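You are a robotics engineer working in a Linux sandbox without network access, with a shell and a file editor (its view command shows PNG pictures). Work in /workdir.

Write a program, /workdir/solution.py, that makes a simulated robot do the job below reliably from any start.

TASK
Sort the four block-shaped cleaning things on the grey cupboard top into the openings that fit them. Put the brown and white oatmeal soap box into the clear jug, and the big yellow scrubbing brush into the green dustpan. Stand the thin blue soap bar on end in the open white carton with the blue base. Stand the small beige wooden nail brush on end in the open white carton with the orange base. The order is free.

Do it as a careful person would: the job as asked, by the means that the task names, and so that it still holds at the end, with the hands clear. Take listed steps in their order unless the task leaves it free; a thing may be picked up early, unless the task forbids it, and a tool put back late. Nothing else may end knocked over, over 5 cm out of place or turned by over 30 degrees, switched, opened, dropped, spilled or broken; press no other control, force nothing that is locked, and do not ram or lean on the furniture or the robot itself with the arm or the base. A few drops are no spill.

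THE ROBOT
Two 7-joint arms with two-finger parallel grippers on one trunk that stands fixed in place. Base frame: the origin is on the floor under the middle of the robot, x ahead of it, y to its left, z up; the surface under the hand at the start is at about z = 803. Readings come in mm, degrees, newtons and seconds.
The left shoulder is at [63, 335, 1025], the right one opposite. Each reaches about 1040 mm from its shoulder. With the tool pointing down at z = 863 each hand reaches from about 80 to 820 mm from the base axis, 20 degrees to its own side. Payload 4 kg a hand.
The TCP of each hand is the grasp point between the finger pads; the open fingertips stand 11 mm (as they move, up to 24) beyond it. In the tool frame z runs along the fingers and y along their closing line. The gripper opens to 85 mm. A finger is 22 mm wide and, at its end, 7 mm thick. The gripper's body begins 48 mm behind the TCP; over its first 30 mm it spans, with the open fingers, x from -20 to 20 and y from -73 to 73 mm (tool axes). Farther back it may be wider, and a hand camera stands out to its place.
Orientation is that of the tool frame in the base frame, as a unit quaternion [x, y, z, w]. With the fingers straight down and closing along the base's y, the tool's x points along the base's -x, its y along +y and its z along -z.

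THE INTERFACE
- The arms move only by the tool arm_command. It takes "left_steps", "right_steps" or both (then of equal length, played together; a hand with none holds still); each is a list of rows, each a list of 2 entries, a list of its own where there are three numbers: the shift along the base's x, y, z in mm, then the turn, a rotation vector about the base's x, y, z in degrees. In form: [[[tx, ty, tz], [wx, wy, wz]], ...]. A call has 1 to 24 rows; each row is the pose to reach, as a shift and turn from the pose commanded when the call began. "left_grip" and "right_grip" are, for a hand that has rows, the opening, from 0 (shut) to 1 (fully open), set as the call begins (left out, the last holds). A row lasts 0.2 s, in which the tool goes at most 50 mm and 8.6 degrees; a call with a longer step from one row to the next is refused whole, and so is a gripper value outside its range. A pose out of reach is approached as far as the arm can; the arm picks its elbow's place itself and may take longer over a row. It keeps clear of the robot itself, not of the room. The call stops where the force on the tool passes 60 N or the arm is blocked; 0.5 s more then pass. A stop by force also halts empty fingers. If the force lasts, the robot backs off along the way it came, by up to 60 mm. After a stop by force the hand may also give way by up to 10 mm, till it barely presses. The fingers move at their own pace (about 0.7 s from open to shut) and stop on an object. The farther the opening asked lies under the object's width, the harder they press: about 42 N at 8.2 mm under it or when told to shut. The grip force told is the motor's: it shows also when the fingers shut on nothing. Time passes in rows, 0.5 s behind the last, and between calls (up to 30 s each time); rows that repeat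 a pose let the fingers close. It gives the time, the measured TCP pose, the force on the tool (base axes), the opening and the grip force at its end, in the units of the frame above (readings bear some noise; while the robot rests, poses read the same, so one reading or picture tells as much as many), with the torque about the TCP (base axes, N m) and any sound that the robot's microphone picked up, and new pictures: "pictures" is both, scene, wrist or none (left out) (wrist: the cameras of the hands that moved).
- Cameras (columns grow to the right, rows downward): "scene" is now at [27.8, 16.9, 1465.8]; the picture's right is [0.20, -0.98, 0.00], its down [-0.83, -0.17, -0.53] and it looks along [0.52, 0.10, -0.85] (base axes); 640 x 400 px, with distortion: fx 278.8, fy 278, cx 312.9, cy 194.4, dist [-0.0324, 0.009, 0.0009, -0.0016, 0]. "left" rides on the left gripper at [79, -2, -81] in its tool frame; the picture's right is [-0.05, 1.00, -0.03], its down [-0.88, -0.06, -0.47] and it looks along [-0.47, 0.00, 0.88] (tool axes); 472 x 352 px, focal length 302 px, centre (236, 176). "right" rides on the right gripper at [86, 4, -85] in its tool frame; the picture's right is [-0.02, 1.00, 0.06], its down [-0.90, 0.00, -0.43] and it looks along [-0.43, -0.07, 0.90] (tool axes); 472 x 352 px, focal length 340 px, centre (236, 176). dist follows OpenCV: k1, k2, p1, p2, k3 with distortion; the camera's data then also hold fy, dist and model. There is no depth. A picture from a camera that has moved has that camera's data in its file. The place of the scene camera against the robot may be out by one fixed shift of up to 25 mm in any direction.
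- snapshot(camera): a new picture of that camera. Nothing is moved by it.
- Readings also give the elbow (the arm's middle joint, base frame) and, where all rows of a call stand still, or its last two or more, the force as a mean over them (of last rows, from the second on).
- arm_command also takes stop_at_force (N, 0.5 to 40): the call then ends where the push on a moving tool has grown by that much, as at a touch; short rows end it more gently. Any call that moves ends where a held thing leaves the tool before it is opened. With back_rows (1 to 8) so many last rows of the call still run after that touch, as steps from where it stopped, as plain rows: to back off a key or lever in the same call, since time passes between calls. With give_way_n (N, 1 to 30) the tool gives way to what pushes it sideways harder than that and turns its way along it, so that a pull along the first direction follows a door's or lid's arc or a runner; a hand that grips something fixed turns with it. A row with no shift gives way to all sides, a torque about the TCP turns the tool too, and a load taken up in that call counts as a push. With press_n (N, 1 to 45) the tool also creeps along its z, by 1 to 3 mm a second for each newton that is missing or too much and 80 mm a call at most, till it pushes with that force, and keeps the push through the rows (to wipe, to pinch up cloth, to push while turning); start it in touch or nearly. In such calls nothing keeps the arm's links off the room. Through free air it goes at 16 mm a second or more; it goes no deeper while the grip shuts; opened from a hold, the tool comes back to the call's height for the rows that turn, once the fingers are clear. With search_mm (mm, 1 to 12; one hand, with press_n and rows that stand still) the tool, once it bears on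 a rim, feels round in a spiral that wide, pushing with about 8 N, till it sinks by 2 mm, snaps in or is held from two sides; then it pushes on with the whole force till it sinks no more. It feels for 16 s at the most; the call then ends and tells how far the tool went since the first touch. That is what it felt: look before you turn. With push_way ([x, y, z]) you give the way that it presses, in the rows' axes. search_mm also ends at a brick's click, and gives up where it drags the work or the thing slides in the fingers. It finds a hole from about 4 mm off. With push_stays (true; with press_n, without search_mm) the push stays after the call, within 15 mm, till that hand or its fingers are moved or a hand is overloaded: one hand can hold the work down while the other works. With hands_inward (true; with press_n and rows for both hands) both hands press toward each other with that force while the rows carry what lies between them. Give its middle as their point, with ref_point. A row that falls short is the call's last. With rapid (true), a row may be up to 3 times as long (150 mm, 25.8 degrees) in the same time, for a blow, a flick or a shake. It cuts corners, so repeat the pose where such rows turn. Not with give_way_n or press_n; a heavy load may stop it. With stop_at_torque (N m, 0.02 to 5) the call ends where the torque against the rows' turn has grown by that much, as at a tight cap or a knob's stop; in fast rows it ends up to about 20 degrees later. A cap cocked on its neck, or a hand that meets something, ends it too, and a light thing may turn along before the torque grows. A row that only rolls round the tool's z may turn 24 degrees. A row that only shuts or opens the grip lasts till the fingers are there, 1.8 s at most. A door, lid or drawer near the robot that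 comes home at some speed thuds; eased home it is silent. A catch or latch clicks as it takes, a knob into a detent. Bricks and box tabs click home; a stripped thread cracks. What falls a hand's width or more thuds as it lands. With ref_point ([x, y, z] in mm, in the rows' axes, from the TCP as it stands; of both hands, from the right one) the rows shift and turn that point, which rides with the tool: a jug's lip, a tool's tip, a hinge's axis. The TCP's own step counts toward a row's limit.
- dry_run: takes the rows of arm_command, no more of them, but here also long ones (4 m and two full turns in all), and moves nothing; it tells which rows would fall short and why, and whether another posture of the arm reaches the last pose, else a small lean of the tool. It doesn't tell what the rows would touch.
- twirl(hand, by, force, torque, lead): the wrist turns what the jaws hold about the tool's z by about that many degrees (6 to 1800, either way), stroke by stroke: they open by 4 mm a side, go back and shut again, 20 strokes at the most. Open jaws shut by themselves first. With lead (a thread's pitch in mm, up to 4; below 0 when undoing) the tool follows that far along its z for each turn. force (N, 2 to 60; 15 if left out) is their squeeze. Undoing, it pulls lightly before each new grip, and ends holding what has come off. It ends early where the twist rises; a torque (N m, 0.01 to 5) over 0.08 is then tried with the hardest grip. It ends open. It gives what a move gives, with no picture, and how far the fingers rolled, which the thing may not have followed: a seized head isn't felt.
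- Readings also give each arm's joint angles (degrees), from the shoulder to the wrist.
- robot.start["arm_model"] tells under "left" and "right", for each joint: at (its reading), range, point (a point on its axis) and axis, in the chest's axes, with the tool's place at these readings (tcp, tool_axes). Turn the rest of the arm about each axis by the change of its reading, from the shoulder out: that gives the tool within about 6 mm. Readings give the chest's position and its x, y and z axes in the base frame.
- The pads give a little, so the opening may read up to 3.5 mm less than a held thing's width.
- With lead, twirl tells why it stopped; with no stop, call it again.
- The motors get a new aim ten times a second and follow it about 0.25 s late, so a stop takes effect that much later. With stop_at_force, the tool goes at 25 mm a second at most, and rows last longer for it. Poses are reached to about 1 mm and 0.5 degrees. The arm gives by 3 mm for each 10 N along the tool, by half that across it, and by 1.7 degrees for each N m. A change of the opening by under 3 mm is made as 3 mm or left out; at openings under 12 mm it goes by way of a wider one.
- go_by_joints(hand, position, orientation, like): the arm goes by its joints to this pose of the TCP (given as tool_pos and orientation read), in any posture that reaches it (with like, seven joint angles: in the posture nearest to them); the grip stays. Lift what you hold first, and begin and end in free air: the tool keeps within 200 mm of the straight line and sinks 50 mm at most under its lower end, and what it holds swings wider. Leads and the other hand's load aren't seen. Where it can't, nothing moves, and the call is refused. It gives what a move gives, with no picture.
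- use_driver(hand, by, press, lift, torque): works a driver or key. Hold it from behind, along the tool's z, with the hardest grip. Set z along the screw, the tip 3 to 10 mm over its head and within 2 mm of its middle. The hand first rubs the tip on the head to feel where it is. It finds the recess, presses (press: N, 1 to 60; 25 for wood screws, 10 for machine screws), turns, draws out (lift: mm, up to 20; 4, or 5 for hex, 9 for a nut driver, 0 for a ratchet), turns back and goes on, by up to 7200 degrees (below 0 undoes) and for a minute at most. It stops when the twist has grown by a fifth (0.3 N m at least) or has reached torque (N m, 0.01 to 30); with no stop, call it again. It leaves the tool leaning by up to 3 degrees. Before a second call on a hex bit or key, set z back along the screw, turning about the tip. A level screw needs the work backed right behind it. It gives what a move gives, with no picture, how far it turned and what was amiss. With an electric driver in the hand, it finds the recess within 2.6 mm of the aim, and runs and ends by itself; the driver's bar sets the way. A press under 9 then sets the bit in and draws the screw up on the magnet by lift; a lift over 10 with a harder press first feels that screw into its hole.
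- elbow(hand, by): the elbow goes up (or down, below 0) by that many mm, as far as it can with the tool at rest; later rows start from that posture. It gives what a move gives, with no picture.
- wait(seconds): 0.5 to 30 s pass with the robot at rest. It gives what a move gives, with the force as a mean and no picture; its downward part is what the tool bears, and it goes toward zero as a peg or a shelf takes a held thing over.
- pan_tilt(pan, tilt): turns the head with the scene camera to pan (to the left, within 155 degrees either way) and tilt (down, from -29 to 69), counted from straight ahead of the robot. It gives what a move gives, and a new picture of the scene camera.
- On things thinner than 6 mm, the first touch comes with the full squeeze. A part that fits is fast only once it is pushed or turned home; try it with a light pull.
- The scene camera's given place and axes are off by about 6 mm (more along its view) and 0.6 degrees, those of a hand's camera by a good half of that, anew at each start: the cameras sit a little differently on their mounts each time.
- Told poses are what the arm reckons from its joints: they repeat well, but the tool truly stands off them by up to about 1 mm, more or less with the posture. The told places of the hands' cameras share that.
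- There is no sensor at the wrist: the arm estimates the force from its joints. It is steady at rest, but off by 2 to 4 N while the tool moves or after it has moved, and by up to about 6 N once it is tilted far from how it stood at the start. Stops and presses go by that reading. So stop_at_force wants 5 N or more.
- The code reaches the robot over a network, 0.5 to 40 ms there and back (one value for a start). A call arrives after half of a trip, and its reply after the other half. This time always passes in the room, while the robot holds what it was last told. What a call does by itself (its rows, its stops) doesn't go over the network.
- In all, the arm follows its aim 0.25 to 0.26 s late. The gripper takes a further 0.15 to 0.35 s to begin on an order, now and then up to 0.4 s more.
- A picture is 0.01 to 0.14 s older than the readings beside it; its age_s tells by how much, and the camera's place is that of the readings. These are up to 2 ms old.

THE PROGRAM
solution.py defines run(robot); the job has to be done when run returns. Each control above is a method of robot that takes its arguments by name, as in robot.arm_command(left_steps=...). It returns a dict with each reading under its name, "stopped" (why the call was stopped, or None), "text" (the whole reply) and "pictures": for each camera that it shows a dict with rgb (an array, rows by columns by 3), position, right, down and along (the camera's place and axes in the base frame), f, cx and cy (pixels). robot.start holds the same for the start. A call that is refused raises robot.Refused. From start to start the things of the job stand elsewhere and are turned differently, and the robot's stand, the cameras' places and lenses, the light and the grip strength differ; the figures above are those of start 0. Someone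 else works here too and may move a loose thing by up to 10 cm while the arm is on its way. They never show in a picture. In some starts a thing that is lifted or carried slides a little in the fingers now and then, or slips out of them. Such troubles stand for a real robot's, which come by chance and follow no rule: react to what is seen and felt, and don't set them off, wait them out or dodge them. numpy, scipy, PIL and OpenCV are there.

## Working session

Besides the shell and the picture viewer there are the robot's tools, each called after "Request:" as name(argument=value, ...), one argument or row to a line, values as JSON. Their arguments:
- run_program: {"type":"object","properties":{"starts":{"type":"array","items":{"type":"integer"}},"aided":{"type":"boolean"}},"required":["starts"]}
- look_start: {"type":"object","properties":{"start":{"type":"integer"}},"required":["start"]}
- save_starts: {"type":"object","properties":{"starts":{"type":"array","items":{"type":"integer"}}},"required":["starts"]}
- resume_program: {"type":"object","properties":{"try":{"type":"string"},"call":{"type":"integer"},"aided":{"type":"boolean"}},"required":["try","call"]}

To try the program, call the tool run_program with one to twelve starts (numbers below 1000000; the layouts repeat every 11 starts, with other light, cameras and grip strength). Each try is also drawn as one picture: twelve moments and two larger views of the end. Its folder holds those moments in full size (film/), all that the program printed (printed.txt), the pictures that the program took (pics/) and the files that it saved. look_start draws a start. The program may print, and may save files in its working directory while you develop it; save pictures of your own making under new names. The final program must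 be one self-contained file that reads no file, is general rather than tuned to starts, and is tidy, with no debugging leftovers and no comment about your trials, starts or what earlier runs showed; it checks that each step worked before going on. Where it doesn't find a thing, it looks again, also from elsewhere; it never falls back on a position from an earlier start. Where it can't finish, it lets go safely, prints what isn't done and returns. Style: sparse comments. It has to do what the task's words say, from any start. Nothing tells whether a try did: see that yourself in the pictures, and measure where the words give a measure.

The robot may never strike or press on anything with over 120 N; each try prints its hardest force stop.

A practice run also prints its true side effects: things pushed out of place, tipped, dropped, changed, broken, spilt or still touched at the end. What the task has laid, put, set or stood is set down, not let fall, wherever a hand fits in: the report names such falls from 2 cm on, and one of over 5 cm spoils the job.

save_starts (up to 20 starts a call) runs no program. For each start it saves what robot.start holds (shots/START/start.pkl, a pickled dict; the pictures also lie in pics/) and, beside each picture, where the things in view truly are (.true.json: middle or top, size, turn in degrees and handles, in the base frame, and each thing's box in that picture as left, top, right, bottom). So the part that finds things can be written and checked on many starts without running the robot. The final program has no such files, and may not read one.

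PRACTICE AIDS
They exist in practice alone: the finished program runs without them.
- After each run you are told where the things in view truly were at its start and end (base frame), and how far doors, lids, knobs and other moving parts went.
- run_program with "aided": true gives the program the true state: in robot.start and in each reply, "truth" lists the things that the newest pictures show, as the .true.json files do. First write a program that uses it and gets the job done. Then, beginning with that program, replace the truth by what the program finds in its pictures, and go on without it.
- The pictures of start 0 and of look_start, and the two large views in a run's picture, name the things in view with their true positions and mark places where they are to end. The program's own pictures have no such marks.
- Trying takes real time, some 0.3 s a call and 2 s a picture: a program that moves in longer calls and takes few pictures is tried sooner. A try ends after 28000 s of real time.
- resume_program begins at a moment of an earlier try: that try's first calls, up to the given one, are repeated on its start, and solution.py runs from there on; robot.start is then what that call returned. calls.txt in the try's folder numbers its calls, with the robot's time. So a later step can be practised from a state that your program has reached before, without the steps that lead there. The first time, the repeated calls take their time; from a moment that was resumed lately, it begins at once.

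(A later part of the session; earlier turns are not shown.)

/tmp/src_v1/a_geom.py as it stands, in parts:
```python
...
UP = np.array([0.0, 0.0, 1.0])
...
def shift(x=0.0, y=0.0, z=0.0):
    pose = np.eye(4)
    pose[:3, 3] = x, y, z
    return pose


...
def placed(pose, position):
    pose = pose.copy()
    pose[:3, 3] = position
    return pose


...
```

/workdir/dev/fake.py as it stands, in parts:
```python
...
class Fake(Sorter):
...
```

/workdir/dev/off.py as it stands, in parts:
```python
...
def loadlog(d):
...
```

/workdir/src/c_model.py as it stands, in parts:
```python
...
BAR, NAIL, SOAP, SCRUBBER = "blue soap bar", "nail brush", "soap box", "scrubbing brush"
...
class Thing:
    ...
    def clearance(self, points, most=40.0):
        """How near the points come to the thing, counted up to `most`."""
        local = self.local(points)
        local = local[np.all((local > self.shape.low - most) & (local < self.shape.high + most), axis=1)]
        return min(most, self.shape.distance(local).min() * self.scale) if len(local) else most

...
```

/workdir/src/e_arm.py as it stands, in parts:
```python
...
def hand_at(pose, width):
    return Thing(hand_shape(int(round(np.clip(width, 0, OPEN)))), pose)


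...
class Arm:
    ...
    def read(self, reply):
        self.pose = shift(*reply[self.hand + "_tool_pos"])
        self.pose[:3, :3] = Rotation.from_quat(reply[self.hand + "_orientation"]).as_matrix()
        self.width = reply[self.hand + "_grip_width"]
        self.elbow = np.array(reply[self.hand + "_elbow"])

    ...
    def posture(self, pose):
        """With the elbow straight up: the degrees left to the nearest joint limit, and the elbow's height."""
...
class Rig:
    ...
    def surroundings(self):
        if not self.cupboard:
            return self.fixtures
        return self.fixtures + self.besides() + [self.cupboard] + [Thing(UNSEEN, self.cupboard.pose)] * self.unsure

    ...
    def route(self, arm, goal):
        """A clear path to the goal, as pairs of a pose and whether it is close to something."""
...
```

Request:
run_program(
  starts=[12,13,14,15,16,17,18,19,20,21,22],
  aided=true,
)

```text
start 12: the program ran to its end; ended at 550 s after 325 calls; force stops 0; side effects: none; picture: runs/016_start12/film.png
truly, at the start (base frame, mm): blue soap bar middle [334.0, -57.0, 796.0], turned 30.0 degrees; light bulb box middle [339.0, -191.0, 850.0], turned -89.0 degrees; nail brush middle [528.0, -186.0, 808.0], turned 123.0 degrees; light bulb box middle [642.0, -205.0, 850.0], turned 13.0 degrees; soap box middle [506.0, -72.0, 808.0], turned 94.0 degrees; measuring jug middle [510.0, 51.0, 864.0], turned -171.0 degrees; scrubbing brush middle [358.0, 62.0, 833.0], turned 116.0 degrees; dustpan middle [505.0, 312.0, 823.0], turned 176.0 degrees
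truly, at the end (base frame, mm): light bulb box middle [339.0, -190.0, 850.0], turned -89.0 degrees; light bulb box middle [639.0, -207.0, 850.0], turned 11.0 degrees; soap box middle [526.0, 53.0, 841.0], turned -170.0 degrees; measuring jug middle [510.0, 51.0, 864.0], turned -171.0 degrees; scrubbing brush middle [463.0, 315.0, 837.0], turned -95.0 degrees; dustpan middle [505.0, 312.0, 823.0], turned 176.0 degrees
truly, parts that move: right cupboard door turns from 0 (shut) to 108 (open) degrees: 0 at the start, 0 to 0 on the way, 0 at the end
soap box: the soap box does not show where it was
The scrubbing brush is in the dustpan.
The soap box is in the jug.
The nail brush is in the orange carton.
The blue soap bar is in the blue carton.

start 13: the program ran to its end; ended at 901 s after 515 calls; force stops 0; side effects: none; picture: runs/016_start13/film.png
truly, at the start (base frame, mm): blue soap bar middle [613.0, -241.0, 808.0], turned -19.0 degrees; light bulb box middle [379.0, -30.0, 863.0], turned 97.0 degrees; nail brush middle [426.0, -271.0, 821.0], turned -50.0 degrees; light bulb box middle [337.0, -268.0, 863.0], turned 2.0 degrees; soap box middle [399.0, -150.0, 821.0], turned -77.0 degrees; measuring jug middle [570.0, -11.0, 876.0], turned 154.0 degrees; scrubbing brush middle [366.0, 141.0, 846.0], turned 175.0 degrees; dustpan middle [520.0, 278.0, 835.0], turned 168.0 degrees
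truly, at the end (base frame, mm): light bulb box middle [379.0, -31.0, 863.0], turned 96.0 degrees; nail brush middle [336.0, -266.0, 854.0], turned -178.0 degrees; light bulb box middle [337.0, -268.0, 863.0], turned 2.0 degrees; soap box middle [592.0, -19.0, 854.0], turned -80.0 degrees; measuring jug middle [570.0, -11.0, 876.0], turned 154.0 degrees; scrubbing brush middle [479.0, 287.0, 849.0], turned -102.0 degrees; dustpan middle [520.0, 278.0, 835.0], turned 168.0 degrees
truly, parts that move: right cupboard door turns from 0 (shut) to 108 (open) degrees: 0 at the start, 0 to 0 on the way, 0 at the end
soap box: the left hand has lost what it held
soap box: the soap box does not show where it was
blue soap bar: the right hand has lost what it held
The scrubbing brush is in the dustpan.
The soap box is in the jug.
The nail brush is in the orange carton.
The blue soap bar is in the blue carton.

start 14: the program ran to its end; ended at 527 s after 325 calls; force stops 0; side effects: none; picture: runs/016_start14/film.png
truly, at the start (base frame, mm): blue soap bar middle [530.0, -299.0, 810.0], turned -111.0 degrees; light bulb box middle [576.0, -148.0, 865.0], turned 63.0 degrees; nail brush middle [439.0, -214.0, 823.0], turned -87.0 degrees; light bulb box middle [615.0, -64.0, 865.0], turned -37.0 degrees; soap box middle [356.0, 18.0, 823.0], turned 162.0 degrees; measuring jug middle [582.0, 93.0, 878.0], turned 109.0 degrees; scrubbing brush middle [381.0, 174.0, 848.0], turned -172.0 degrees; dustpan middle [516.0, 344.0, 838.0], turned -176.0 degrees
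truly, at the end (base frame, mm): light bulb box middle [576.0, -148.0, 865.0], turned 63.0 degrees; light bulb box middle [615.0, -64.0, 865.0], turned -37.0 degrees; soap box middle [592.0, 85.0, 856.0], turned 73.0 degrees; measuring jug middle [580.0, 94.0, 878.0], turned 108.0 degrees; scrubbing brush middle [475.0, 342.0, 852.0], turned -86.0 degrees; dustpan middle [516.0, 344.0, 838.0], turned -176.0 degrees
truly, parts that move: right cupboard door turns from 0 (shut) to 108 (open) degrees: 0 at the start, 0 to 0 on the way, 0 at the end
soap box: the soap box does not show where it was
The scrubbing brush is in the dustpan.
The soap box is in the jug.
The nail brush is in the orange carton.
The blue soap bar is in the blue carton.

start 15: the program ran to its end; ended at 1224 s after 683 calls; force stops 0; side effects: nail brush on the floor; picture: runs/016_start15/film.png
truly, at the start (base frame, mm): blue soap bar middle [630.0, -335.0, 810.0], turned 34.0 degrees; light bulb box middle [497.0, -122.0, 864.0], turned -33.0 degrees; nail brush middle [353.0, -30.0, 822.0], turned -90.0 degrees; light bulb box middle [366.0, -267.0, 864.0], turned -89.0 degrees; soap box middle [458.0, -8.0, 822.0], turned 93.0 degrees; measuring jug middle [580.0, 50.0, 878.0], turned 82.0 degrees; scrubbing brush middle [394.0, 127.0, 847.0], turned -169.0 degrees; dustpan middle [536.0, 288.0, 837.0], turned -180.0 degrees
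truly, at the end (base frame, mm): light bulb box middle [497.0, -122.0, 864.0], turned -33.0 degrees; nail brush middle [143.0, -218.0, 22.0], turned 44.0 degrees; light bulb box middle [366.0, -268.0, 864.0], turned -90.0 degrees; soap box middle [579.0, 32.0, 855.0], turned 70.0 degrees; measuring jug middle [580.0, 50.0, 878.0], turned 82.0 degrees; scrubbing brush middle [495.0, 288.0, 851.0], turned -90.0 degrees; dustpan middle [536.0, 288.0, 837.0], turned -180.0 degrees
truly, parts that move: right cupboard door turns from 0 (shut) to 108 (open) degrees: 0 at the start, 0 to 0 on the way, 0 at the end
nail brush: it did not go into the orange carton
survey: the right hand has lost what it held
The scrubbing brush is in the dustpan.
The soap box is in the jug.
NOT DONE: the nail brush is not in the orange carton.
The blue soap bar is in the blue carton.

start 16: the program ran to its end; ended at 529 s after 292 calls; force stops 0; side effects: none; picture: runs/016_start16/film.png
truly, at the start (base frame, mm): blue soap bar middle [413.0, -257.0, 805.0], turned -128.0 degrees; light bulb box middle [486.0, -173.0, 860.0], turned -158.0 degrees; nail brush middle [350.0, 14.0, 818.0], turned 70.0 degrees; light bulb box middle [621.0, -215.0, 860.0], turned 6.0 degrees; soap box middle [451.0, -9.0, 818.0], turned 37.0 degrees; measuring jug middle [577.0, 64.0, 873.0], turned 90.0 degrees; scrubbing brush middle [354.0, 108.0, 843.0], turned -169.0 degrees; dustpan middle [476.0, 289.0, 832.0], turned -176.0 degrees
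truly, at the end (base frame, mm): blue soap bar middle [405.0, -259.0, 805.0], turned -127.0 degrees; light bulb box middle [486.0, -173.0, 860.0], turned -158.0 degrees; nail brush middle [619.0, -216.0, 851.0], turned 87.0 degrees; light bulb box middle [620.0, -212.0, 860.0], turned 8.0 degrees; soap box middle [581.0, 54.0, 851.0], turned 65.0 degrees; measuring jug middle [576.0, 67.0, 873.0], turned 89.0 degrees; scrubbing brush middle [435.0, 287.0, 846.0], turned -86.0 degrees; dustpan middle [476.0, 289.0, 832.0], turned -176.0 degrees
truly, parts that move: right cupboard door turns from 0 (shut) to 108 (open) degrees: 0 at the start, 0 to 0 on the way, 0 at the end
ght hand finds no clear way
survey: the right hand finds no clear way
survey: the right hand finds no clear way
survey: the right hand finds no clear way
survey: the right hand finds no clear way
survey: the right hand finds no clear way
survey: the right hand finds no clear way
survey: the right hand finds no clear way
survey: the right hand finds no clear way
survey: the right hand finds no clear way
survey: the right hand finds no clear way
survey: the right hand finds no clear way
survey: the right hand finds no clear way
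survey: the right hand finds no clear way
survey: the right hand finds no clear way
survey: the right hand finds no clear way
survey: the right hand finds no clear way
survey: the right hand finds no clear way
survey: the right hand finds no clear way
survey: the right hand finds no clear way
survey: the right hand finds no clear way
survey: the right hand finds no clear way
survey: the right hand finds no clear way
survey: the right hand finds no clear way
survey: the right hand finds no clear way
survey: the right hand finds no clear way
survey: the right hand finds no clear way
survey: the right hand finds no clear way
survey: the right hand finds no clear way
survey: the right hand finds no clear way
survey: the right hand finds no clear way
survey: the right hand finds no clear way
survey: the right hand finds no clear way
survey: the right hand finds no clear way
survey: the right hand finds no clear way
survey: the right hand finds no clear way
survey: the right hand finds no clear way
survey: the right hand finds no clear way
survey: the right hand finds no clear way
survey: the right hand finds no clear way
survey: the right hand finds no clear way
survey: the right hand finds no clear way
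survey: the right hand finds no clear way
survey: the right hand finds no clear way
survey: the right hand finds no clear way
survey: the right hand finds no clear way
survey: the right hand finds no clear way
survey: the right hand finds no clear way
survey: the right hand finds no clear way
survey: the right hand finds no clear way
survey: the right hand finds no clear way
survey: the right hand finds no clear way
survey: the right hand finds no clear way
survey: the right hand finds no clear way
survey: the right hand finds no clear way
survey: the right hand finds no clear way
The scrubbing brush is in the dustpan.
The soap box is in the jug.
The nail brush is in the orange carton.
NOT DONE: the blue soap bar is not in the blue carton.

start 17: the program ran to its end; ended at 429 s after 264 calls; force stops 0; side effects: none; picture: runs/016_start17/film.png
truly, at the start (base frame, mm): blue soap bar middle [541.0, -139.0, 803.0], turned -61.0 degrees; light bulb box middle [660.0, -155.0, 857.0], turned 57.0 degrees; nail brush middle [399.0, -242.0, 815.0], turned -112.0 degrees; light bulb box middle [398.0, -68.0, 857.0], turned -5.0 degrees; soap box middle [450.0, 60.0, 815.0], turned 66.0 degrees; measuring jug middle [607.0, -3.0, 871.0], turned 7.0 degrees; scrubbing brush middle [402.0, 155.0, 840.0], turned -170.0 degrees; dustpan middle [518.0, 311.0, 830.0], turned 176.0 degrees
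truly, at the end (base frame, mm): light bulb box middle [659.0, -155.0, 857.0], turned 57.0 degrees; nail brush middle [391.0, -65.0, 849.0], turned 173.0 degrees; light bulb box middle [398.0, -68.0, 857.0], turned -5.0 degrees; soap box middle [593.0, 1.0, 848.0], turned -148.0 degrees; measuring jug middle [608.0, -3.0, 871.0], turned 7.0 degrees; scrubbing brush middle [477.0, 314.0, 844.0], turned -94.0 degrees; dustpan middle [518.0, 311.0, 830.0], turned 176.0 degrees
truly, parts that move: right cupboard door turns from 0 (shut) to 108 (open) degrees: 0 at the start, 0 to 0 on the way, 0 at the end
The scrubbing brush is in the dustpan.
The soap box is in the jug.
The nail brush is in the orange carton.
The blue soap bar is in the blue carton.

start 18: the program ran to its end; ended at 766 s after 451 calls; force stops 0; side effects: none; picture: runs/016_start18/film.png
truly, at the start (base frame, mm): blue soap bar middle [350.0, -143.0, 808.0], turned 166.0 degrees; light bulb box middle [427.0, -321.0, 863.0], turned -77.0 degrees; nail brush middle [282.0, -238.0, 821.0], turned -84.0 degrees; light bulb box middle [564.0, -197.0, 863.0], turned 177.0 degrees; soap box middle [425.0, -48.0, 821.0], turned 59.0 degrees; measuring jug middle [554.0, 27.0, 876.0], turned 72.0 degrees; scrubbing brush middle [311.0, 4.0, 846.0], turned 89.0 degrees; dustpan middle [450.0, 246.0, 836.0], turned 172.0 degrees
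truly, at the end (base frame, mm): light bulb box middle [427.0, -320.0, 863.0], turned -77.0 degrees; nail brush middle [563.0, -204.0, 854.0], turned -94.0 degrees; light bulb box middle [564.0, -197.0, 863.0], turned 177.0 degrees; soap box middle [552.0, 13.0, 854.0], turned 60.0 degrees; measuring jug middle [555.0, 28.0, 876.0], turned 72.0 degrees; scrubbing brush middle [411.0, 251.0, 850.0], turned -98.0 degrees; dustpan middle [450.0, 246.0, 836.0], turned 172.0 degrees
truly, parts that move: right cupboard door turns from 0 (shut) to 108 (open) degrees: 0 at the start, 0 to 0 on the way, 0 at the end
nail brush: the left hand has lost what it held
The scrubbing brush is in the dustpan.
The soap box is in the jug.
The nail brush is in the orange carton.
The blue soap bar is in the blue carton.

start 19: the program ran to its end; ended at 569 s after 332 calls; force stops 0; side effects: none; picture: runs/016_start19/film.png
truly, at the start (base frame, mm): blue soap bar middle [408.0, -201.0, 801.0], turned -151.0 degrees; light bulb box middle [638.0, -149.0, 855.0], turned 55.0 degrees; nail brush middle [673.0, -56.0, 813.0], turned 123.0 degrees; light bulb box middle [509.0, -21.0, 855.0], turned -66.0 degrees; soap box middle [381.0, -28.0, 813.0], turned -31.0 degrees; measuring jug middle [573.0, 137.0, 869.0], turned 26.0 degrees; scrubbing brush middle [383.0, 236.0, 838.0], turned 179.0 degrees; dustpan middle [492.0, 417.0, 828.0], turned -168.0 degrees
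truly, at the end (base frame, mm): light bulb box middle [638.0, -149.0, 855.0], turned 55.0 degrees; nail brush middle [513.0, -27.0, 847.0], turned 114.0 degrees; light bulb box middle [509.0, -21.0, 855.0], turned -66.0 degrees; soap box middle [560.0, 131.0, 846.0], turned 28.0 degrees; measuring jug middle [573.0, 137.0, 869.0], turned 26.0 degrees; scrubbing brush middle [451.0, 409.0, 842.0], turned -78.0 degrees; dustpan middle [492.0, 417.0, 828.0], turned -169.0 degrees
truly, parts that move: right cupboard door turns from 0 (shut) to 108 (open) degrees: 0 at the start, 0 to 0 on the way, 0 at the end
blue soap bar: the left hand has lost what it held
The scrubbing brush is in the dustpan.
The soap box is in the jug.
The nail brush is in the orange carton.
The blue soap bar is in the blue carton.

start 20: the program ran to its end; ended at 448 s after 270 calls; force stops 0; side effects: none; picture: runs/016_start20/film.png
truly, at the start (base frame, mm): blue soap bar middle [374.0, -271.0, 809.0], turned 58.0 degrees; light bulb box middle [637.0, -326.0, 864.0], turned 121.0 degrees; nail brush middle [512.0, -229.0, 822.0], turned 121.0 degrees; light bulb box middle [631.0, -229.0, 864.0], turned 103.0 degrees; soap box middle [428.0, -91.0, 822.0], turned -138.0 degrees; measuring jug middle [626.0, -51.0, 877.0], turned 108.0 degrees; scrubbing brush middle [413.0, 51.0, 847.0], turned 178.0 degrees; dustpan middle [468.0, 284.0, 836.0], turned 17.0 degrees
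truly, at the end (base frame, mm): light bulb box middle [637.0, -326.0, 864.0], turned 122.0 degrees; nail brush middle [628.0, -232.0, 855.0], turned 116.0 degrees; light bulb box middle [630.0, -230.0, 864.0], turned 104.0 degrees; soap box middle [637.0, -66.0, 855.0], turned 66.0 degrees; measuring jug middle [626.0, -51.0, 877.0], turned 108.0 degrees; scrubbing brush middle [507.0, 296.0, 850.0], turned 107.0 degrees; dustpan middle [468.0, 284.0, 836.0], turned 17.0 degrees
truly, parts that move: right cupboard door turns from 0 (shut) to 108 (open) degrees: 0 at the start, 0 to 0 on the way, 0 at the end
The scrubbing brush is in the dustpan.
The soap box is in the jug.
The nail brush is in the orange carton.
The blue soap bar is in the blue carton.

start 21: the program ran to its end; ended at 673 s after 390 calls; force stops 0; side effects: none; picture: runs/016_start21/film.png
truly, at the start (base frame, mm): blue soap bar middle [498.0, -265.0, 798.0], turned 4.0 degrees; light bulb box middle [506.0, -174.0, 852.0], turned 80.0 degrees; nail brush middle [500.0, -80.0, 810.0], turned 152.0 degrees; light bulb box middle [378.0, -169.0, 852.0], turned -88.0 degrees; soap box middle [456.0, 52.0, 810.0], turned 11.0 degrees; measuring jug middle [650.0, 59.0, 866.0], turned 74.0 degrees; scrubbing brush middle [423.0, 132.0, 835.0], turned -172.0 degrees; dustpan middle [562.0, 279.0, 825.0], turned 166.0 degrees
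truly, at the end (base frame, mm): light bulb box middle [506.0, -174.0, 852.0], turned 81.0 degrees; nail brush middle [378.0, -162.0, 843.0], turned -88.0 degrees; light bulb box middle [378.0, -169.0, 852.0], turned -88.0 degrees; soap box middle [661.0, 45.0, 843.0], turned 49.0 degrees; measuring jug middle [659.0, 60.0, 866.0], turned 78.0 degrees; scrubbing brush middle [522.0, 290.0, 839.0], turned -104.0 degrees; dustpan middle [562.0, 279.0, 825.0], turned 166.0 degrees
truly, parts that move: right cupboard door turns from 0 (shut) to 108 (open) degrees: 0 at the start, 0 to 0 on the way, 0 at the end
nail brush: the right hand has lost what it held
nail brush: the hand stopped 25 mm short of it
The scrubbing brush is in the dustpan.
The soap box is in the jug.
The nail brush is in the orange carton.
The blue soap bar is in the blue carton.

start 22: the program ran to its end; ended at 696 s after 412 calls; force stops 0; side effects: none; picture: runs/016_start22/film.png
truly, at the start (base frame, mm): blue soap bar middle [548.0, -45.0, 808.0], turned -111.0 degrees; light bulb box middle [437.0, -209.0, 862.0], turned -10.0 degrees; nail brush middle [339.0, -255.0, 820.0], turned 125.0 degrees; light bulb box middle [319.0, 70.0, 862.0], turned 16.0 degrees; soap box middle [440.0, 108.0, 820.0], turned 172.0 degrees; measuring jug middle [569.0, 118.0, 876.0], turned 69.0 degrees; scrubbing brush middle [361.0, 220.0, 845.0], turned 175.0 degrees; dustpan middle [509.0, 374.0, 835.0], turned 173.0 degrees
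truly, at the end (base frame, mm): light bulb box middle [469.0, -192.0, 862.0], turned 6.0 degrees; nail brush middle [304.0, 65.0, 854.0], turned -165.0 degrees; light bulb box middle [311.0, 67.0, 862.0], turned 15.0 degrees; soap box middle [573.0, 110.0, 853.0], turned -132.0 degrees; measuring jug middle [569.0, 118.0, 876.0], turned 69.0 degrees; scrubbing brush middle [469.0, 381.0, 849.0], turned -97.0 degrees; dustpan middle [509.0, 374.0, 835.0], turned 173.0 degrees
truly, parts that move: left cupboard door turns from 0 (shut) to 108 (open) degrees: 0 at the start, 0 to 0 on the way, 0 at the end; right cupboard door turns from 0 (shut) to 108 (open) degrees: 0 at the start, 0 to 0 on the way, 0 at the end
scrubbing brush: the hand stopped 28 mm short of it
nail brush: the left hand has lost what it held
nail brush: the right hand has lost what it held
The scrubbing brush is in the dustpan.
The soap box is in the jug.
The nail brush is in the orange carton.
The blue soap bar is in the blue carton.
```

```bash
cd /workdir && ./sm 016
```

```text
== 016_start12 scru [42. -1.4 45.1] 0;soap [ 0.5 -0.4 49.1] 90;nail [ 1.3 0.8 50.1] 90;blue [ 4.3 -6.1 31.1] 90;
 161.6 TROUBLE in pick soap box the soap box does not show where it was
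== 016_start13 scru [42.3 0.1 42.2] 0;soap [-9.8 -2.6 47.2] 90;nail [ 1.2 -0.7 47.2] 90;blue [ 6.6 -8.5 29.2] 90;
 158.5 TROUBLE in pick soap box the left hand has lost what it held
 249.8 TROUBLE in pick soap box the soap box does not show where it was
 346.1 measure left v56-58 moved 9.5 score 0.41 at [10.2 0. 10.7] err[0.7 0.4 0.8] tilt 48/48
 388.2 measure right v64-66 moved 31.7 score 0.51 at [12.3 0. 59.1] err[ 0.7 -1.3 0.3] tilt 45/45
 486.0 measure right v81-83 moved 9.4 score 0.56 at [20.6 0. 50.6] err[ 1. -1. -0.] tilt 45/45
 583.9 measure right v99-101 moved 7.8 score 0.43 at [-3. 0. 13.5] err[-3.7 1.7 2.1] tilt 39/42
 622.5 measure left v107-109 moved 12.3 score 0.53 at [-15.1 0. 62.7] err[-3.3 -1. 0.7] tilt 44/45
 685.2 TROUBLE in pick blue soap bar the right hand has lost what it held
== 016_start14 scru [42. 0.3 46.6] 0;soap [ 3.5 -9.1 50.6] 90;nail [ 6.6 1.9 50.6] 84;blue [ 0.4 -1.1 32.6] 90;
 145.1 TROUBLE in pick soap box the soap box does not show where it was
== 016_start15 scru [41.1 0.6 45.6] 0;soap [-2.8 -1.5 49.6] 90;blue [ 2.9 6.9 31.6] 90;
 302.9 TROUBLE in stow right nail brush it did not go into the orange carton
 351.4 TROUBLE in survey nail brush orange carton the right hand has lost what it held
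 521.1 set_down nail brush
 521.1 set_down nail brush
 806.4 set_down nail brush
 806.4 set_down nail brush
1013.9 set_down nail brush
1013.9 set_down nail brush
== 016_start16 scru [42.7 -2.4 46.3] 0;soap [ 2.8 -4. 51.3] 90;nail [-3.8 -1.1 51.3] 84;
 108.9 measure left v16-17 moved 6.5 score 0.35 at [-5.8 0. 40.8] err[-2.6 0.8 0.5] tilt 0/2
 215.4 measure right v34-36 moved 6.6 score 0.45 at [ 9.7 0. 58.2] err[-0.3 -0.7 -1.8] tilt 45/45
 286.8 TROUBLE in hand_over left the left hand has lost what it held
 428.4 measure right v70-72 moved 23.4 score 0.33 at [ 9.2 0. 58.7] err[ 0.5 -0.3 -0.4] tilt 44/45
 529.4 TROUBLE in pick blue soap bar the right hand has lost what it held
 529.4 TROUBLE in survey blue soap bar blue carton the right hand finds no clear way
 529.4 TROUBLE in survey blue soap bar blue carton the right hand finds no clear way
 529.4 TROUBLE in survey blue soap bar blue carton the right hand finds no clear way
 529.4 TROUBLE in survey blue soap bar blue carton the right hand finds no clear way
 529.4 TROUBLE in survey blue soap bar blue carton the right hand finds no clear way
 529.4 TROUBLE in survey dustpan scrubbing brush blue carton orange carton blue soap bar nail brush soap box jug the right hand finds no clear way
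 529.4 TROUBLE in survey scrubbing brush dustpan the right hand finds no clear way
 529.4 TROUBLE in survey scrubbing brush dustpan the right hand finds no clear way
 529.4 TROUBLE in survey scrubbing brush dustpan the right hand finds no clear way
 529.4 TROUBLE in survey scrubbing brush dustpan the right hand finds no clear way
 529.4 TROUBLE in survey scrubbing brush dustpan the right hand finds no clear way
 529.4 TROUBLE in survey scrubbing brush dustpan the right hand finds no clear way
 529.4 TROUBLE in survey soap box jug the right hand finds no clear way
 529.4 TROUBLE in survey soap box jug the right hand finds no clear way
 529.4 TROUBLE in survey soap box jug the right hand finds no clear way
 529.4 TROUBLE in survey soap box jug the right hand finds no clear way
 529.4 TROUBLE in survey soap box jug the right hand finds no clear way
 529.4 TROUBLE in survey soap box jug the right hand finds no clear way
 529.4 TROUBLE in survey nail brush orange carton the right hand finds no clear way
 529.4 TROUBLE in survey nail brush orange carton the right hand finds no clear way
 529.4 TROUBLE in survey nail brush orange carton the right hand finds no clear way
 529.4 TROUBLE in survey nail brush orange carton the right hand finds no clear way
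 529.4 TROUBLE in survey nail brush orange carton the right hand finds no clear way
 529.4 TROUBLE in survey nail brush orange carton the right hand finds no clear way
 529.4 TROUBLE in survey blue soap bar blue carton the right hand finds no clear way
 529.4 TROUBLE in survey blue soap bar blue carton the right hand finds no clear way
 529.4 TROUBLE in survey blue soap bar blue carton the right hand finds no clear way
 529.4 TROUBLE in survey blue soap bar blue carton the right hand finds no clear way
 529.4 TROUBLE in survey blue soap bar blue carton the right hand finds no clear way
 529.4 TROUBLE in survey blue soap bar blue carton the right hand finds no clear way
 529.4 TROUBLE in survey dustpan scrubbing brush blue carton orange carton blue soap bar nail brush soap box jug the right hand finds no clear way
 529.4 TROUBLE in survey scrubbing brush dustpan the right hand finds no clear way
 529.4 TROUBLE in survey scrubbing brush dustpan the right hand finds no clear way
 529.4 TROUBLE in survey scrubbing brush dustpan the right hand finds no clear way
 529.4 TROUBLE in survey scrubbing brush dustpan the right hand finds no clear way
 529.4 TROUBLE in survey scrubbing brush dustpan the right hand finds no clear way
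 529.4 TROUBLE in survey scrubbing brush dustpan the right hand finds no clear way
 529.4 TROUBLE in survey soap box jug the right hand finds no clear way
 529.4 TROUBLE in survey soap box jug the right hand finds no clear way
 529.4 TROUBLE in survey soap box jug the right hand finds no clear way
 529.4 TROUBLE in survey soap box jug the right hand finds no clear way
 529.4 TROUBLE in survey soap box jug the right hand finds no clear way
 529.4 TROUBLE in survey soap box jug the right hand finds no clear way
 529.4 TROUBLE in survey nail brush orange carton the right hand finds no clear way
 529.4 TROUBLE in survey nail brush orange carton the right hand finds no clear way
 529.4 TROUBLE in survey nail brush orange carton the right hand finds no clear way
 529.4 TROUBLE in survey nail brush orange carton the right hand finds no clear way
 529.4 TROUBLE in survey nail brush orange carton the right hand finds no clear way
 529.4 TROUBLE in survey nail brush orange carton the right hand finds no clear way
 529.4 TROUBLE in survey blue soap bar blue carton the right hand finds no clear way
 529.4 TROUBLE in survey blue soap bar blue carton the right hand finds no clear way
 529.4 TROUBLE in survey blue soap bar blue carton the right hand finds no clear way
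 529.4 TROUBLE in survey blue soap bar blue carton the right hand finds no clear way
 529.4 TROUBLE in survey blue soap bar blue carton the right hand finds no clear way
 529.4 TROUBLE in survey blue soap bar blue carton the right hand finds no clear way
 529.4 TROUBLE in survey dustpan scrubbing brush blue carton orange carton blue soap bar nail brush soap box jug the right hand finds no clear way
== 016_start17 scru [42.1 -0. 45.1] 0;soap [-0.8 5.4 49.1] 90;nail [ 0.3 5.5 50.1] 85;blue [-0.4 2.8 31.1] 90;
== 016_start18 scru [40.5 -0.6 45.3] 0;soap [-0. -1.8 49.3] 90;nail [ 6.8 -0.8 49.3] 84;blue [ 0.2 -0.2 31.3] 90;
 208.6 measure right v34-36 moved 8.6 score 0.61 at [ 8.7 0. 58.5] err[-1.2 0.3 -0.1] tilt 45/45
 276.3 TROUBLE in pick nail brush the left hand has lost what it held
 383.0 measure left v62-64 moved 16.7 score 0.69 at [ 0.1 0. 24.3] err[-0.8 0.4 0.4] tilt 46/46
 431.3 measure right v71-73 moved 8.9 score 0.49 at [13.5 0. 54. ] err[-0.8 0.4 1.7] tilt 90/90
 478.3 measure left v79-81 moved 8.0 score 0.62 at [24.1 0. 49.9] err[-0.3 0. -0.7] tilt 44/45
 505.6 measure left v84-86 moved 7.2 score 0.60 at [23.1 0. 54.1] err[ 0.4 -0. -0.3] tilt 44/45
 566.6 measure right v95-97 moved 17.2 score 0.63 at [10.5 0. 57.3] err[-0.8 0.1 -0.4] tilt 44/45
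 600.2 measure left v101-103 moved 8.3 score 0.59 at [21.1 0. 47.7] err[0.2 0.2 0.2] tilt 45/45
== 016_start19 scru [41.4 0.7 46.1] 0;soap [-0.9 -0.2 50.1] 90;nail [ 0.1 -7.8 51.1] 83;blue [-1.4 -0.6 32.1] 90;
 166.0 measure right v26-28 moved 6.9 score 0.45 at [-0.3 0. 9.4] err[-1.4 -0.5 0.3] tilt 45/46
 366.1 TROUBLE in hand_over left the left hand has lost what it held
== 016_start20 scru [42.6 -0. 44.6] 0;soap [-3.4 -4.8 49.6] 90;nail [ 2.8 -0.1 49.6] 90;blue [ 0.8 3.4 31.6] 90;
== 016_start21 scru [42.4 -0.3 44.5] 0;soap [ 2.8 -11.4 48.5] 90;nail [-1.5 6. 48.5] 84;blue [-0.3 0.4 30.5] 90;
 166.6 measure left v26-28 moved 20.6 score 0.49 at [ 3.6 0. 21.1] err[ 1. 0.4 -0.1] tilt 42/42
 269.5 TROUBLE in hand_over right the right hand has lost what it held
 356.8 TROUBLE in pick nail brush the hand stopped 25 mm short of it
 466.9 measure right v75-77 moved 8.8 score 0.66 at [-0.9 0. 17.5] err[-0.6 0.1 0.6] tilt 90/90
== 016_start22 scru [41.6 -2. 46.3] 0;soap [ 8.7 -6.5 50.3] 90;nail [ 0. 6.4 51.3] 85;blue [ 2.3 -3.7 32.3] 90;
 93.5 TROUBLE in pick scrubbing brush the hand stopped 28 mm short of it
 316.4 TROUBLE in pick nail brush the left hand has lost what it held
 412.2 TROUBLE in pick nail brush the right hand has lost what it held
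 515.1 measure right v87-89 moved 8.3 score 0.60 at [-5.6 0. 18.4] err[-0.7 0.5 0.1] tilt 150/150
```

```bash
cd /workdir && sed -i "s/| cut -c1-150; done/| cut -c1-110 | uniq -w 7 | head -12; done/; s/|set_down|/|/" sm; ./lg 016_start15 270 352 a | cut -c1-170; echo; ./lg 016_start16 495 529.4 a | head -22 | cut -c1-170
```

```text
 270.2 . arm_c r 11 {'saf': 8} [ 419. -25. 1059.] w 54.0 F [-2. 1. 2.] q [ -1 14 -21 104 -41 56 3] 
 271.3 . arm_c r 1 {'right_grip': 0.28} [ 419. -26. 1058.] w 34.6 F [-2. -1. 1.] q [ -1 14 -21 104 -42 56 4] 
 272.4 . arm_c l 1 {'left_grip': 0.64} [ 419. 16. 1025.] w 54.3 F [-3. -0. -0.] q [ 25 16 13 111 -59 59 -68] 
 275.1 . arm_c l 11 {} [ 418. 95. 1103.] w 54.3 F [-4. -1. -1.] q [ 18 9 18 104 -50 75 -73] 
 275.1 inspect right
 276.0 . arm_c r 2 {} [ 418. -26. 1058.] w 34.6 F [-3. 3. 1.] q [ -4 15 -22 106 -47 56 10] 
 277.1 . arm_c l 3 {} [ 418. 102. 1148.] w 54.3 F [-4. -0. -1.] q [ 17 7 18 97 -48 82 -79] 
 278.4 . arm_c l 1 {'left_grip': 1.0} [ 418. 102. 1148.] w 85.1 F [-4. 0. -1.] q [ 17 7 18 97 -48 82 -79] 
 280.4 measure right v50-52 moved 1.9 score 0.55 at [-0.1 0. 53.3] err[ 0.2 2.5 -1.3] tilt 41/45
 280.4 stow right nail brush 
 286.7 . arm_c l 20 {} [ 300. 560. 1180.] w 85.1 F [-2. -2. -0.] q [-11 2 36 80 -2 98 86] 
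 289.2 . arm_c r 10 {} [ 365. -267. 1054.] w 34.6 F [-2. 2. -0.] q [ -3 1 -14 104 0 74 -12] 
 290.2 recheck orange carton v53 err[1.1 1.2 0.4] tilt 0/0 orange 0.58 n193 d1.7 | blue c 0.60 n120 d0.6
 290.2 has_moved v53-54 orange carton False
 290.2 lower right nail brush orange carton 
 291.2 . arm_c r 2 {'saf': 8} [ 367. -266. 1051.] w 34.6 F [-2. 1. -1.] q [ -2 2 -14 104 0 74 -12] 
 293.2 . arm_c r 10 {'saf': 6} [ 367. -266. 1025.] w 34.6 F [-2. 2. 1.] q [ -2 3 -15 108 1 69 -12] STOP stopped in row 7 (right hand): touch
 294.5 . arm_c r 4 {} [ 367. -266. 1055.] w 34.6 F [-2. -0. 1.] q [ -2 2 -14 103 0 75 -12] 
 294.5 inspect right
 297.0 . arm_c r 10 {} [ 418. -28. 1058.] w 34.6 F [-2. 1. 1.] q [ -3 14 -20 106 -48 56 10] 
 300.9 . arm_c l 17 {} [ 394. 120. 1130.] w 85.1 F [-4. 2. -0.] q [ 10 4 12 103 -47 80 15] 
 302.9 measure right v55-57 moved 1.1 score 0.55 at [-0.8 0. 52.8] err[ 0.4 2.7 -0. ] tilt 41/45
 302.9 TROUBLE in stow right nail brush it did not go into the orange carton
 302.9 survey nail brush orange carton
 307.4 . arm_c l 17 {} [ 299. 560. 1180.] w 85.1 F [-3. -2. 1.] q [-14 2 32 80 -1 98 86] 
 310.1 . arm_c r 11 {} [ 460. -280. 1115.] w 33.8 F [-2. 2. 1.] q [ -4 13 -14 79 3 88 30] 
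 315.4 . arm_c l 19 {} [ 438. 66. 1148.] w 85.1 F [-1. 0. 1.] q [ 34 18 -11 68 13 91 112] 
 318.9 . arm_c l 10 {} [ 509. 82. 1121.] w 85.1 F [-3. -1. 0.] q [ 38 36 4 44 11 108 58] 
 322.3 . arm_c l 9 {} [ 451. 52. 1052.] w 85.1 F [-2. 1. 1.] q [35 11 5 97 -9 54 23] 
 325.4 . arm_c l 8 {} [ 380. 133. 1101.] w 85.1 F [-1. -0. 0.] q [ 45 -3 3 103 15 66 -47] 
 329.5 . arm_c l 13 {} [ 512. 129. 1104.] w 85.1 F [-3. 0. 1.] q [ 28 24 23 69 -24 90 -87] 
 334.7 . arm_c l 18 {} [ 299. 560. 1180.] w 85.1 F [-1. -0. 1.] q [-12 2 34 80 -1 98 86] 
 338.5 . arm_c r 16 {} [ 436. -131. 1142.] w 33.8 F [ 1. -0. -1.] q [ 7 14 -37 76 18 89 112] 
 342.1 . arm_c r 10 {} [ 504. -141. 1117.] w 33.8 F [-1. 1. 1.] q [ 21 31 -20 56 23 104 54] 
 345.7 . arm_c r 10 {} [ 448. -106. 1087.] w 33.8 F [-1. -1. 3.] q [ 7 7 -18 96 -7 60 27] 
 348.8 . arm_c r 8 {} [ 383. -183. 1097.] w 33.8 F [-1. 2. 1.] q [ 10 -6 -21 106 8 63 -33] 
 351.4 . arm_c r 13 {} [ 446. -185. 1099.] w 23.9 F [-2. -1. -0.] q [ 5 6 -15 92 -2 71 -56] STOP stopped in row 6 (right hand): the held thing left the tool; the commande
 351.4 TROUBLE in survey nail brush orange carton the right hand has lost what it held
 351.4 survey nail brush orange carton

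 497.0 . arm_c l 23 {} [ 570. -176. 1038.] w 23.9 F [-0. 0. -0.] q [ 44 49 -10 37 14 78 -20] 
 498.5 . arm_c l 1 {'left_grip': 1.0} [ 570. -176. 1038.] w 85.1 F [-1. 2. -1.] q [ 44 49 -10 37 14 78 -20] 
 499.6 recheck orange carton v83 err[-2.6 -0.4 -1.3] tilt 0/0 orange 0.58 n257 d6.9 | blue c 0.62 n210 d1.8 | blue s 0.74 n42 d0.8
 499.6 check_stowed left nail brush FINAL [-3.8 -1.1 51.3] tilt 84
 499.6 pick blue soap bar
 499.6 plan_pick blue soap bar right lean/roll [-12. 0.] at [-4.4 0. 20.4] w 61 cost 0.2
 508.3 . arm_c l 24 {} [ 339. 452. 1159.] w 85.1 F [ 1. -0. -2.] q [-13 -3 13 88 -2 93 64] 
 509.8 . arm_c l 5 {} [ 300. 560. 1181.] w 85.1 F [ 0. 1. -0.] q [-22 2 23 79 -1 98 86] 
 510.9 . arm_c r 1 {'right_grip': 0.72} [ 299. -560. 1180.] w 60.8 F [ 0. 0. -1.] q [-14 2 32 80 -2 98 86] 
 516.1 . arm_c r 23 {} [ 388. -285. 986.] w 60.8 F [-1. 1. -0.] q [ 2 2 4 118 -12 53 -120] 
 517.1 recheck blue soap bar v85 err[-1. 3.1 -0.8] tilt 0/0 blue s 0.77 n98 d0.9 | blue c 0.61 n189 d0.3 | orange 0.63 n88 d1.0
 522.4 . arm_c r 23 {'saf': 8} [ 401. -268. 883.] w 60.8 F [-1. 1. -1.] q [ 6 15 5 127 -20 32 -114] 
 523.5 recheck blue soap bar v87 err[-1.6 4.1 -0.8] tilt 0/0 blue s 0.62 n124 d1.3 | blue c 0.58 n105 d1.1 | orange 0.67 n50 d0.5
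 527.0 . arm_c r 14 {'saf': 8} [ 408. -256. 825.] w 60.8 F [-0. 1. 1.] q [ 4 24 0 130 -26 20 -108] 
 528.1 . arm_c r 1 {'right_grip': 0.39} [ 408. -256. 825.] w 42.8 F [-0. 1. 1.] q [ 4 24 0 130 -26 20 -108] 
 529.4 . arm_c r 15 {} [ 402. -264. 872.] w 32.9 F [-1. 1. -1.] q [ 7 16 5 128 -21 30 -113] STOP stopped in row 5 (right hand): the held thing left the tool; the commande
 529.4 TROUBLE in pick blue soap bar the right hand has lost what it held
 529.4 survey blue soap bar blue carton
 529.4 TROUBLE in survey blue soap bar blue carton the right hand finds no clear way
 529.4 survey blue soap bar blue carton
 529.4 TROUBLE in survey blue soap bar blue carton the right hand finds no clear way
 529.4 survey blue soap bar blue carton
```

```bash
cd /workdir && export OMP_NUM_THREADS=1; cat > t19.py <<'EOF'
exec(open('/workdir/dev/fake.py').read())
V,top=loadlog('runs/016_start16');v=V[87]
f=Fake(top,{});f.things={n:t for n,t in v.things.items() if n!=BAR}
a=f.arms[1];a.pose=placed(v.arms['right'][0],(402,-264,872));a.width=33
for un in (False,True):
    f.unsure=un
    try:print(len(f.route(a,a.parking)))
    except Trouble as e:print(e)
sk=hand_at(a.pose,33).skin
for z in (0,20,40,60,90):print(z,[round(o.clearance(sk+UP*z)) for o in f.surroundings()],a.posture(shift(z=z)@a.pose))
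print(list(f.things))
EOF
python t19.py; grep -h "measure" runs/01[456]*/log.txt | sed -E 's/  */ /g; s/\[ /[/g' | awk '{split($NF,a,"/"); if ((a[1]-a[2])^2>=4 && $NF ~ /\//) print}' | cut -c1-120
```

```text
22
the right hand finds no clear way
0 [40, 40, 40, 40, 40, 40, 40, 40, -75] (np.float64(13.851679719691901), np.float64(1429.324666066115))
20 [40, 40, 40, 40, 40, 40, 40, 40, -75] (np.float64(15.59434057409733), np.float64(1434.2923159719198))
40 [40, 40, 40, 40, 40, 40, 40, 40, -63] (np.float64(17.50920779670058), np.float64(1438.0458873147998))
60 [40, 40, 40, 40, 40, 40, 40, 40, -43] (np.float64(19.586513940521), np.float64(1440.7867735941838))
90 [40, 40, 40, 40, 40, 40, 40, 40, -13] (np.float64(22.988594163072094), np.float64(1443.4159157914175))
['dustpan', 'blue carton', 'orange carton', 'scrubbing brush', 'jug']
 329.7 measure right v57-59 moved 2.1 score 0.55 at [-11.4 0. 10.1] err[-1.2 0.1 -1.4] tilt 39/41
 412.2 measure left v73-75 moved 3.4 score 0.57 at [10. 0. 28.7] err[0.7 -0.9 -1.9] tilt 33/28
 241.1 measure right v42-44 moved 3.3 score 0.37 at [-0.9 0. 8.3] err[-1.8 0.8 0.4] tilt 46/49
 256.0 measure left v45-47 moved 2.5 score 0.42 at [-1.1 0. 52.8] err[-1.2 -1.6 -1.7] tilt 42/45
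 217.6 measure left v37-39 moved 2.4 score 0.42 at [-1.4 0. 5.2] err[-0.8 -0. 0.7] tilt 45/47
 315.1 measure left v53-55 moved 3.7 score 0.56 at [-1.2 0. 10. ] err[-1.8 0.4 1.7] tilt 45/48
 330.2 measure right v56-58 moved 2.4 score 0.44 at [18.5 0. 49.4] err[2. 1.6 -2.2] tilt 42/45
 342.8 measure left v58-60 moved 2.8 score 0.58 at [1.3 0. 17.9] err[1.4 -0.2 -1.1] tilt 45/42
 415.9 measure left v73-75 moved 1.8 score 0.69 at [-0.4 0. 19.8] err[0.1 0.3 -1. ] tilt 52/48
 100.8 measure left v16-17 moved 4.8 score 0.68 at [-5.1 0. 37.9] err[0.1 -0.2 0.7] tilt 0/2
 167.8 measure right v26-28 moved 5.2 score 0.32 at [-11.4 0. 8.9] err[-0.1 -0.1 0.1] tilt 46/41
 259.9 measure left v42-44 moved 2.8 score 0.64 at [-0.4 0. 9.7] err[-0.7 0.3 -0.3] tilt 39/41
 277.1 measure right v45-47 moved 1.8 score 0.53 at [1.2 0. 51.2] err[-0.2 0.7 -0.8] tilt 43/45
 103.6 measure left v16-17 moved 2.4 score 0.32 at [-5.4 0. 34. ] err[0.1 -1.5 -2.4] tilt 3/0
 162.1 measure left v26-28 moved 3.1 score 0.44 at [-1.5 0. 5.3] err[1.4 -0.3 1.3] tilt 45/47
 177.2 measure right v29-31 moved 1.2 score 0.43 at [9.8 0. 50.9] err[-0.6 1.2 0.8] tilt 43/45
 252.4 measure right v42-44 moved 3.7 score 0.39 at [-1.6 0. 10.5] err[-1.4 -0.7 1.2] tilt 38/41
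 271.9 measure left v45-47 moved 5.1 score 0.45 at [-5.2 0. 53. ] err[2.5 2.1 -0.1] tilt 132/135
 734.2 measure right v126-128 moved 5.2 score 0.49 at [-0.6 0. 5.9] err[-0.7 -0. 2.4] tilt 134/131
 749.0 measure left v129-131 moved 1.1 score 0.51 at [11.1 0. 51.7] err[1.1 -2.6 0.9] tilt 139/135
 261.4 measure left v42-44 moved 2.9 score 0.47 at [-0.1 0. 7.8] err[0.8 0.1 -0.6] tilt 45/47
 276.0 measure right v45-47 moved 1.0 score 0.50 at [17.3 0. 49.4] err[1.3 0.6 -0.2] tilt 43/45
 453.3 measure right v73-75 moved 2.6 score 0.62 at [-1.1 0. 19.6] err[-2.6 -0. 1.7] tilt 135/44
 468.8 measure left v76-78 moved 1.8 score 0.54 at [-6.5 0. 37. ] err[0.1 -0.8 -2.5] tilt 134/45
 486.1 measure left v79-81 moved 2.6 score 0.48 at [-8.4 0. 38.4] err[-1.6 0.9 -1. ] tilt 75/105
 504.5 measure right v82-84 moved 2.5 score 0.58 at [-1.3 0. 37.9] err[-0.2 -0.5 1.6] tilt 45/135
 583.9 measure right v99-101 moved 7.8 score 0.43 at [-3. 0. 13.5] err[-3.7 1.7 2.1] tilt 39/42
 598.9 measure left v102-104 moved 3.7 score 0.39 at [-9.2 0. 54. ] err[-1.8 -2.5 -1.4] tilt 42/45
 265.8 measure left v47-49 moved 4.6 score 0.60 at [-1.7 0. 9.9] err[-1.1 -0.2 0.6] tilt 45/49
 280.4 measure right v50-52 moved 1.9 score 0.55 at [-0.1 0. 53.3] err[0.2 2.5 -1.3] tilt 41/45
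 302.9 measure right v55-57 moved 1.1 score 0.55 at [-0.8 0. 52.8] err[0.4 2.7 -0. ] tilt 41/45
 108.9 measure left v16-17 moved 6.5 score 0.35 at [-5.8 0. 40.8] err[-2.6 0.8 0.5] tilt 0/2
 104.2 measure left v16-17 moved 0.7 score 0.32 at [-4.3 -0. 35.5] err[0.5 -2.1 -0.3] tilt 3/0
 671.4 measure left v114-116 moved 2.1 score 0.55 at [0. 0. 17.9] err[-0.2 -0.4 -0.3] tilt 45/41
 468.8 measure left v78-80 moved 4.2 score 0.62 at [-0.2 0. 21.7] err[-0.5 0.2 0.3] tilt 46/44
 348.1 measure left v58-60 moved 4.0 score 0.66 at [0.5 0. 19.9] err[1.4 -0. -1.3] tilt 52/46
 173.2 measure left v31-32 moved 4.8 score 0.67 at [-6.6 0. 36.8] err[-0.1 0.6 1.8] tilt 0/3
```

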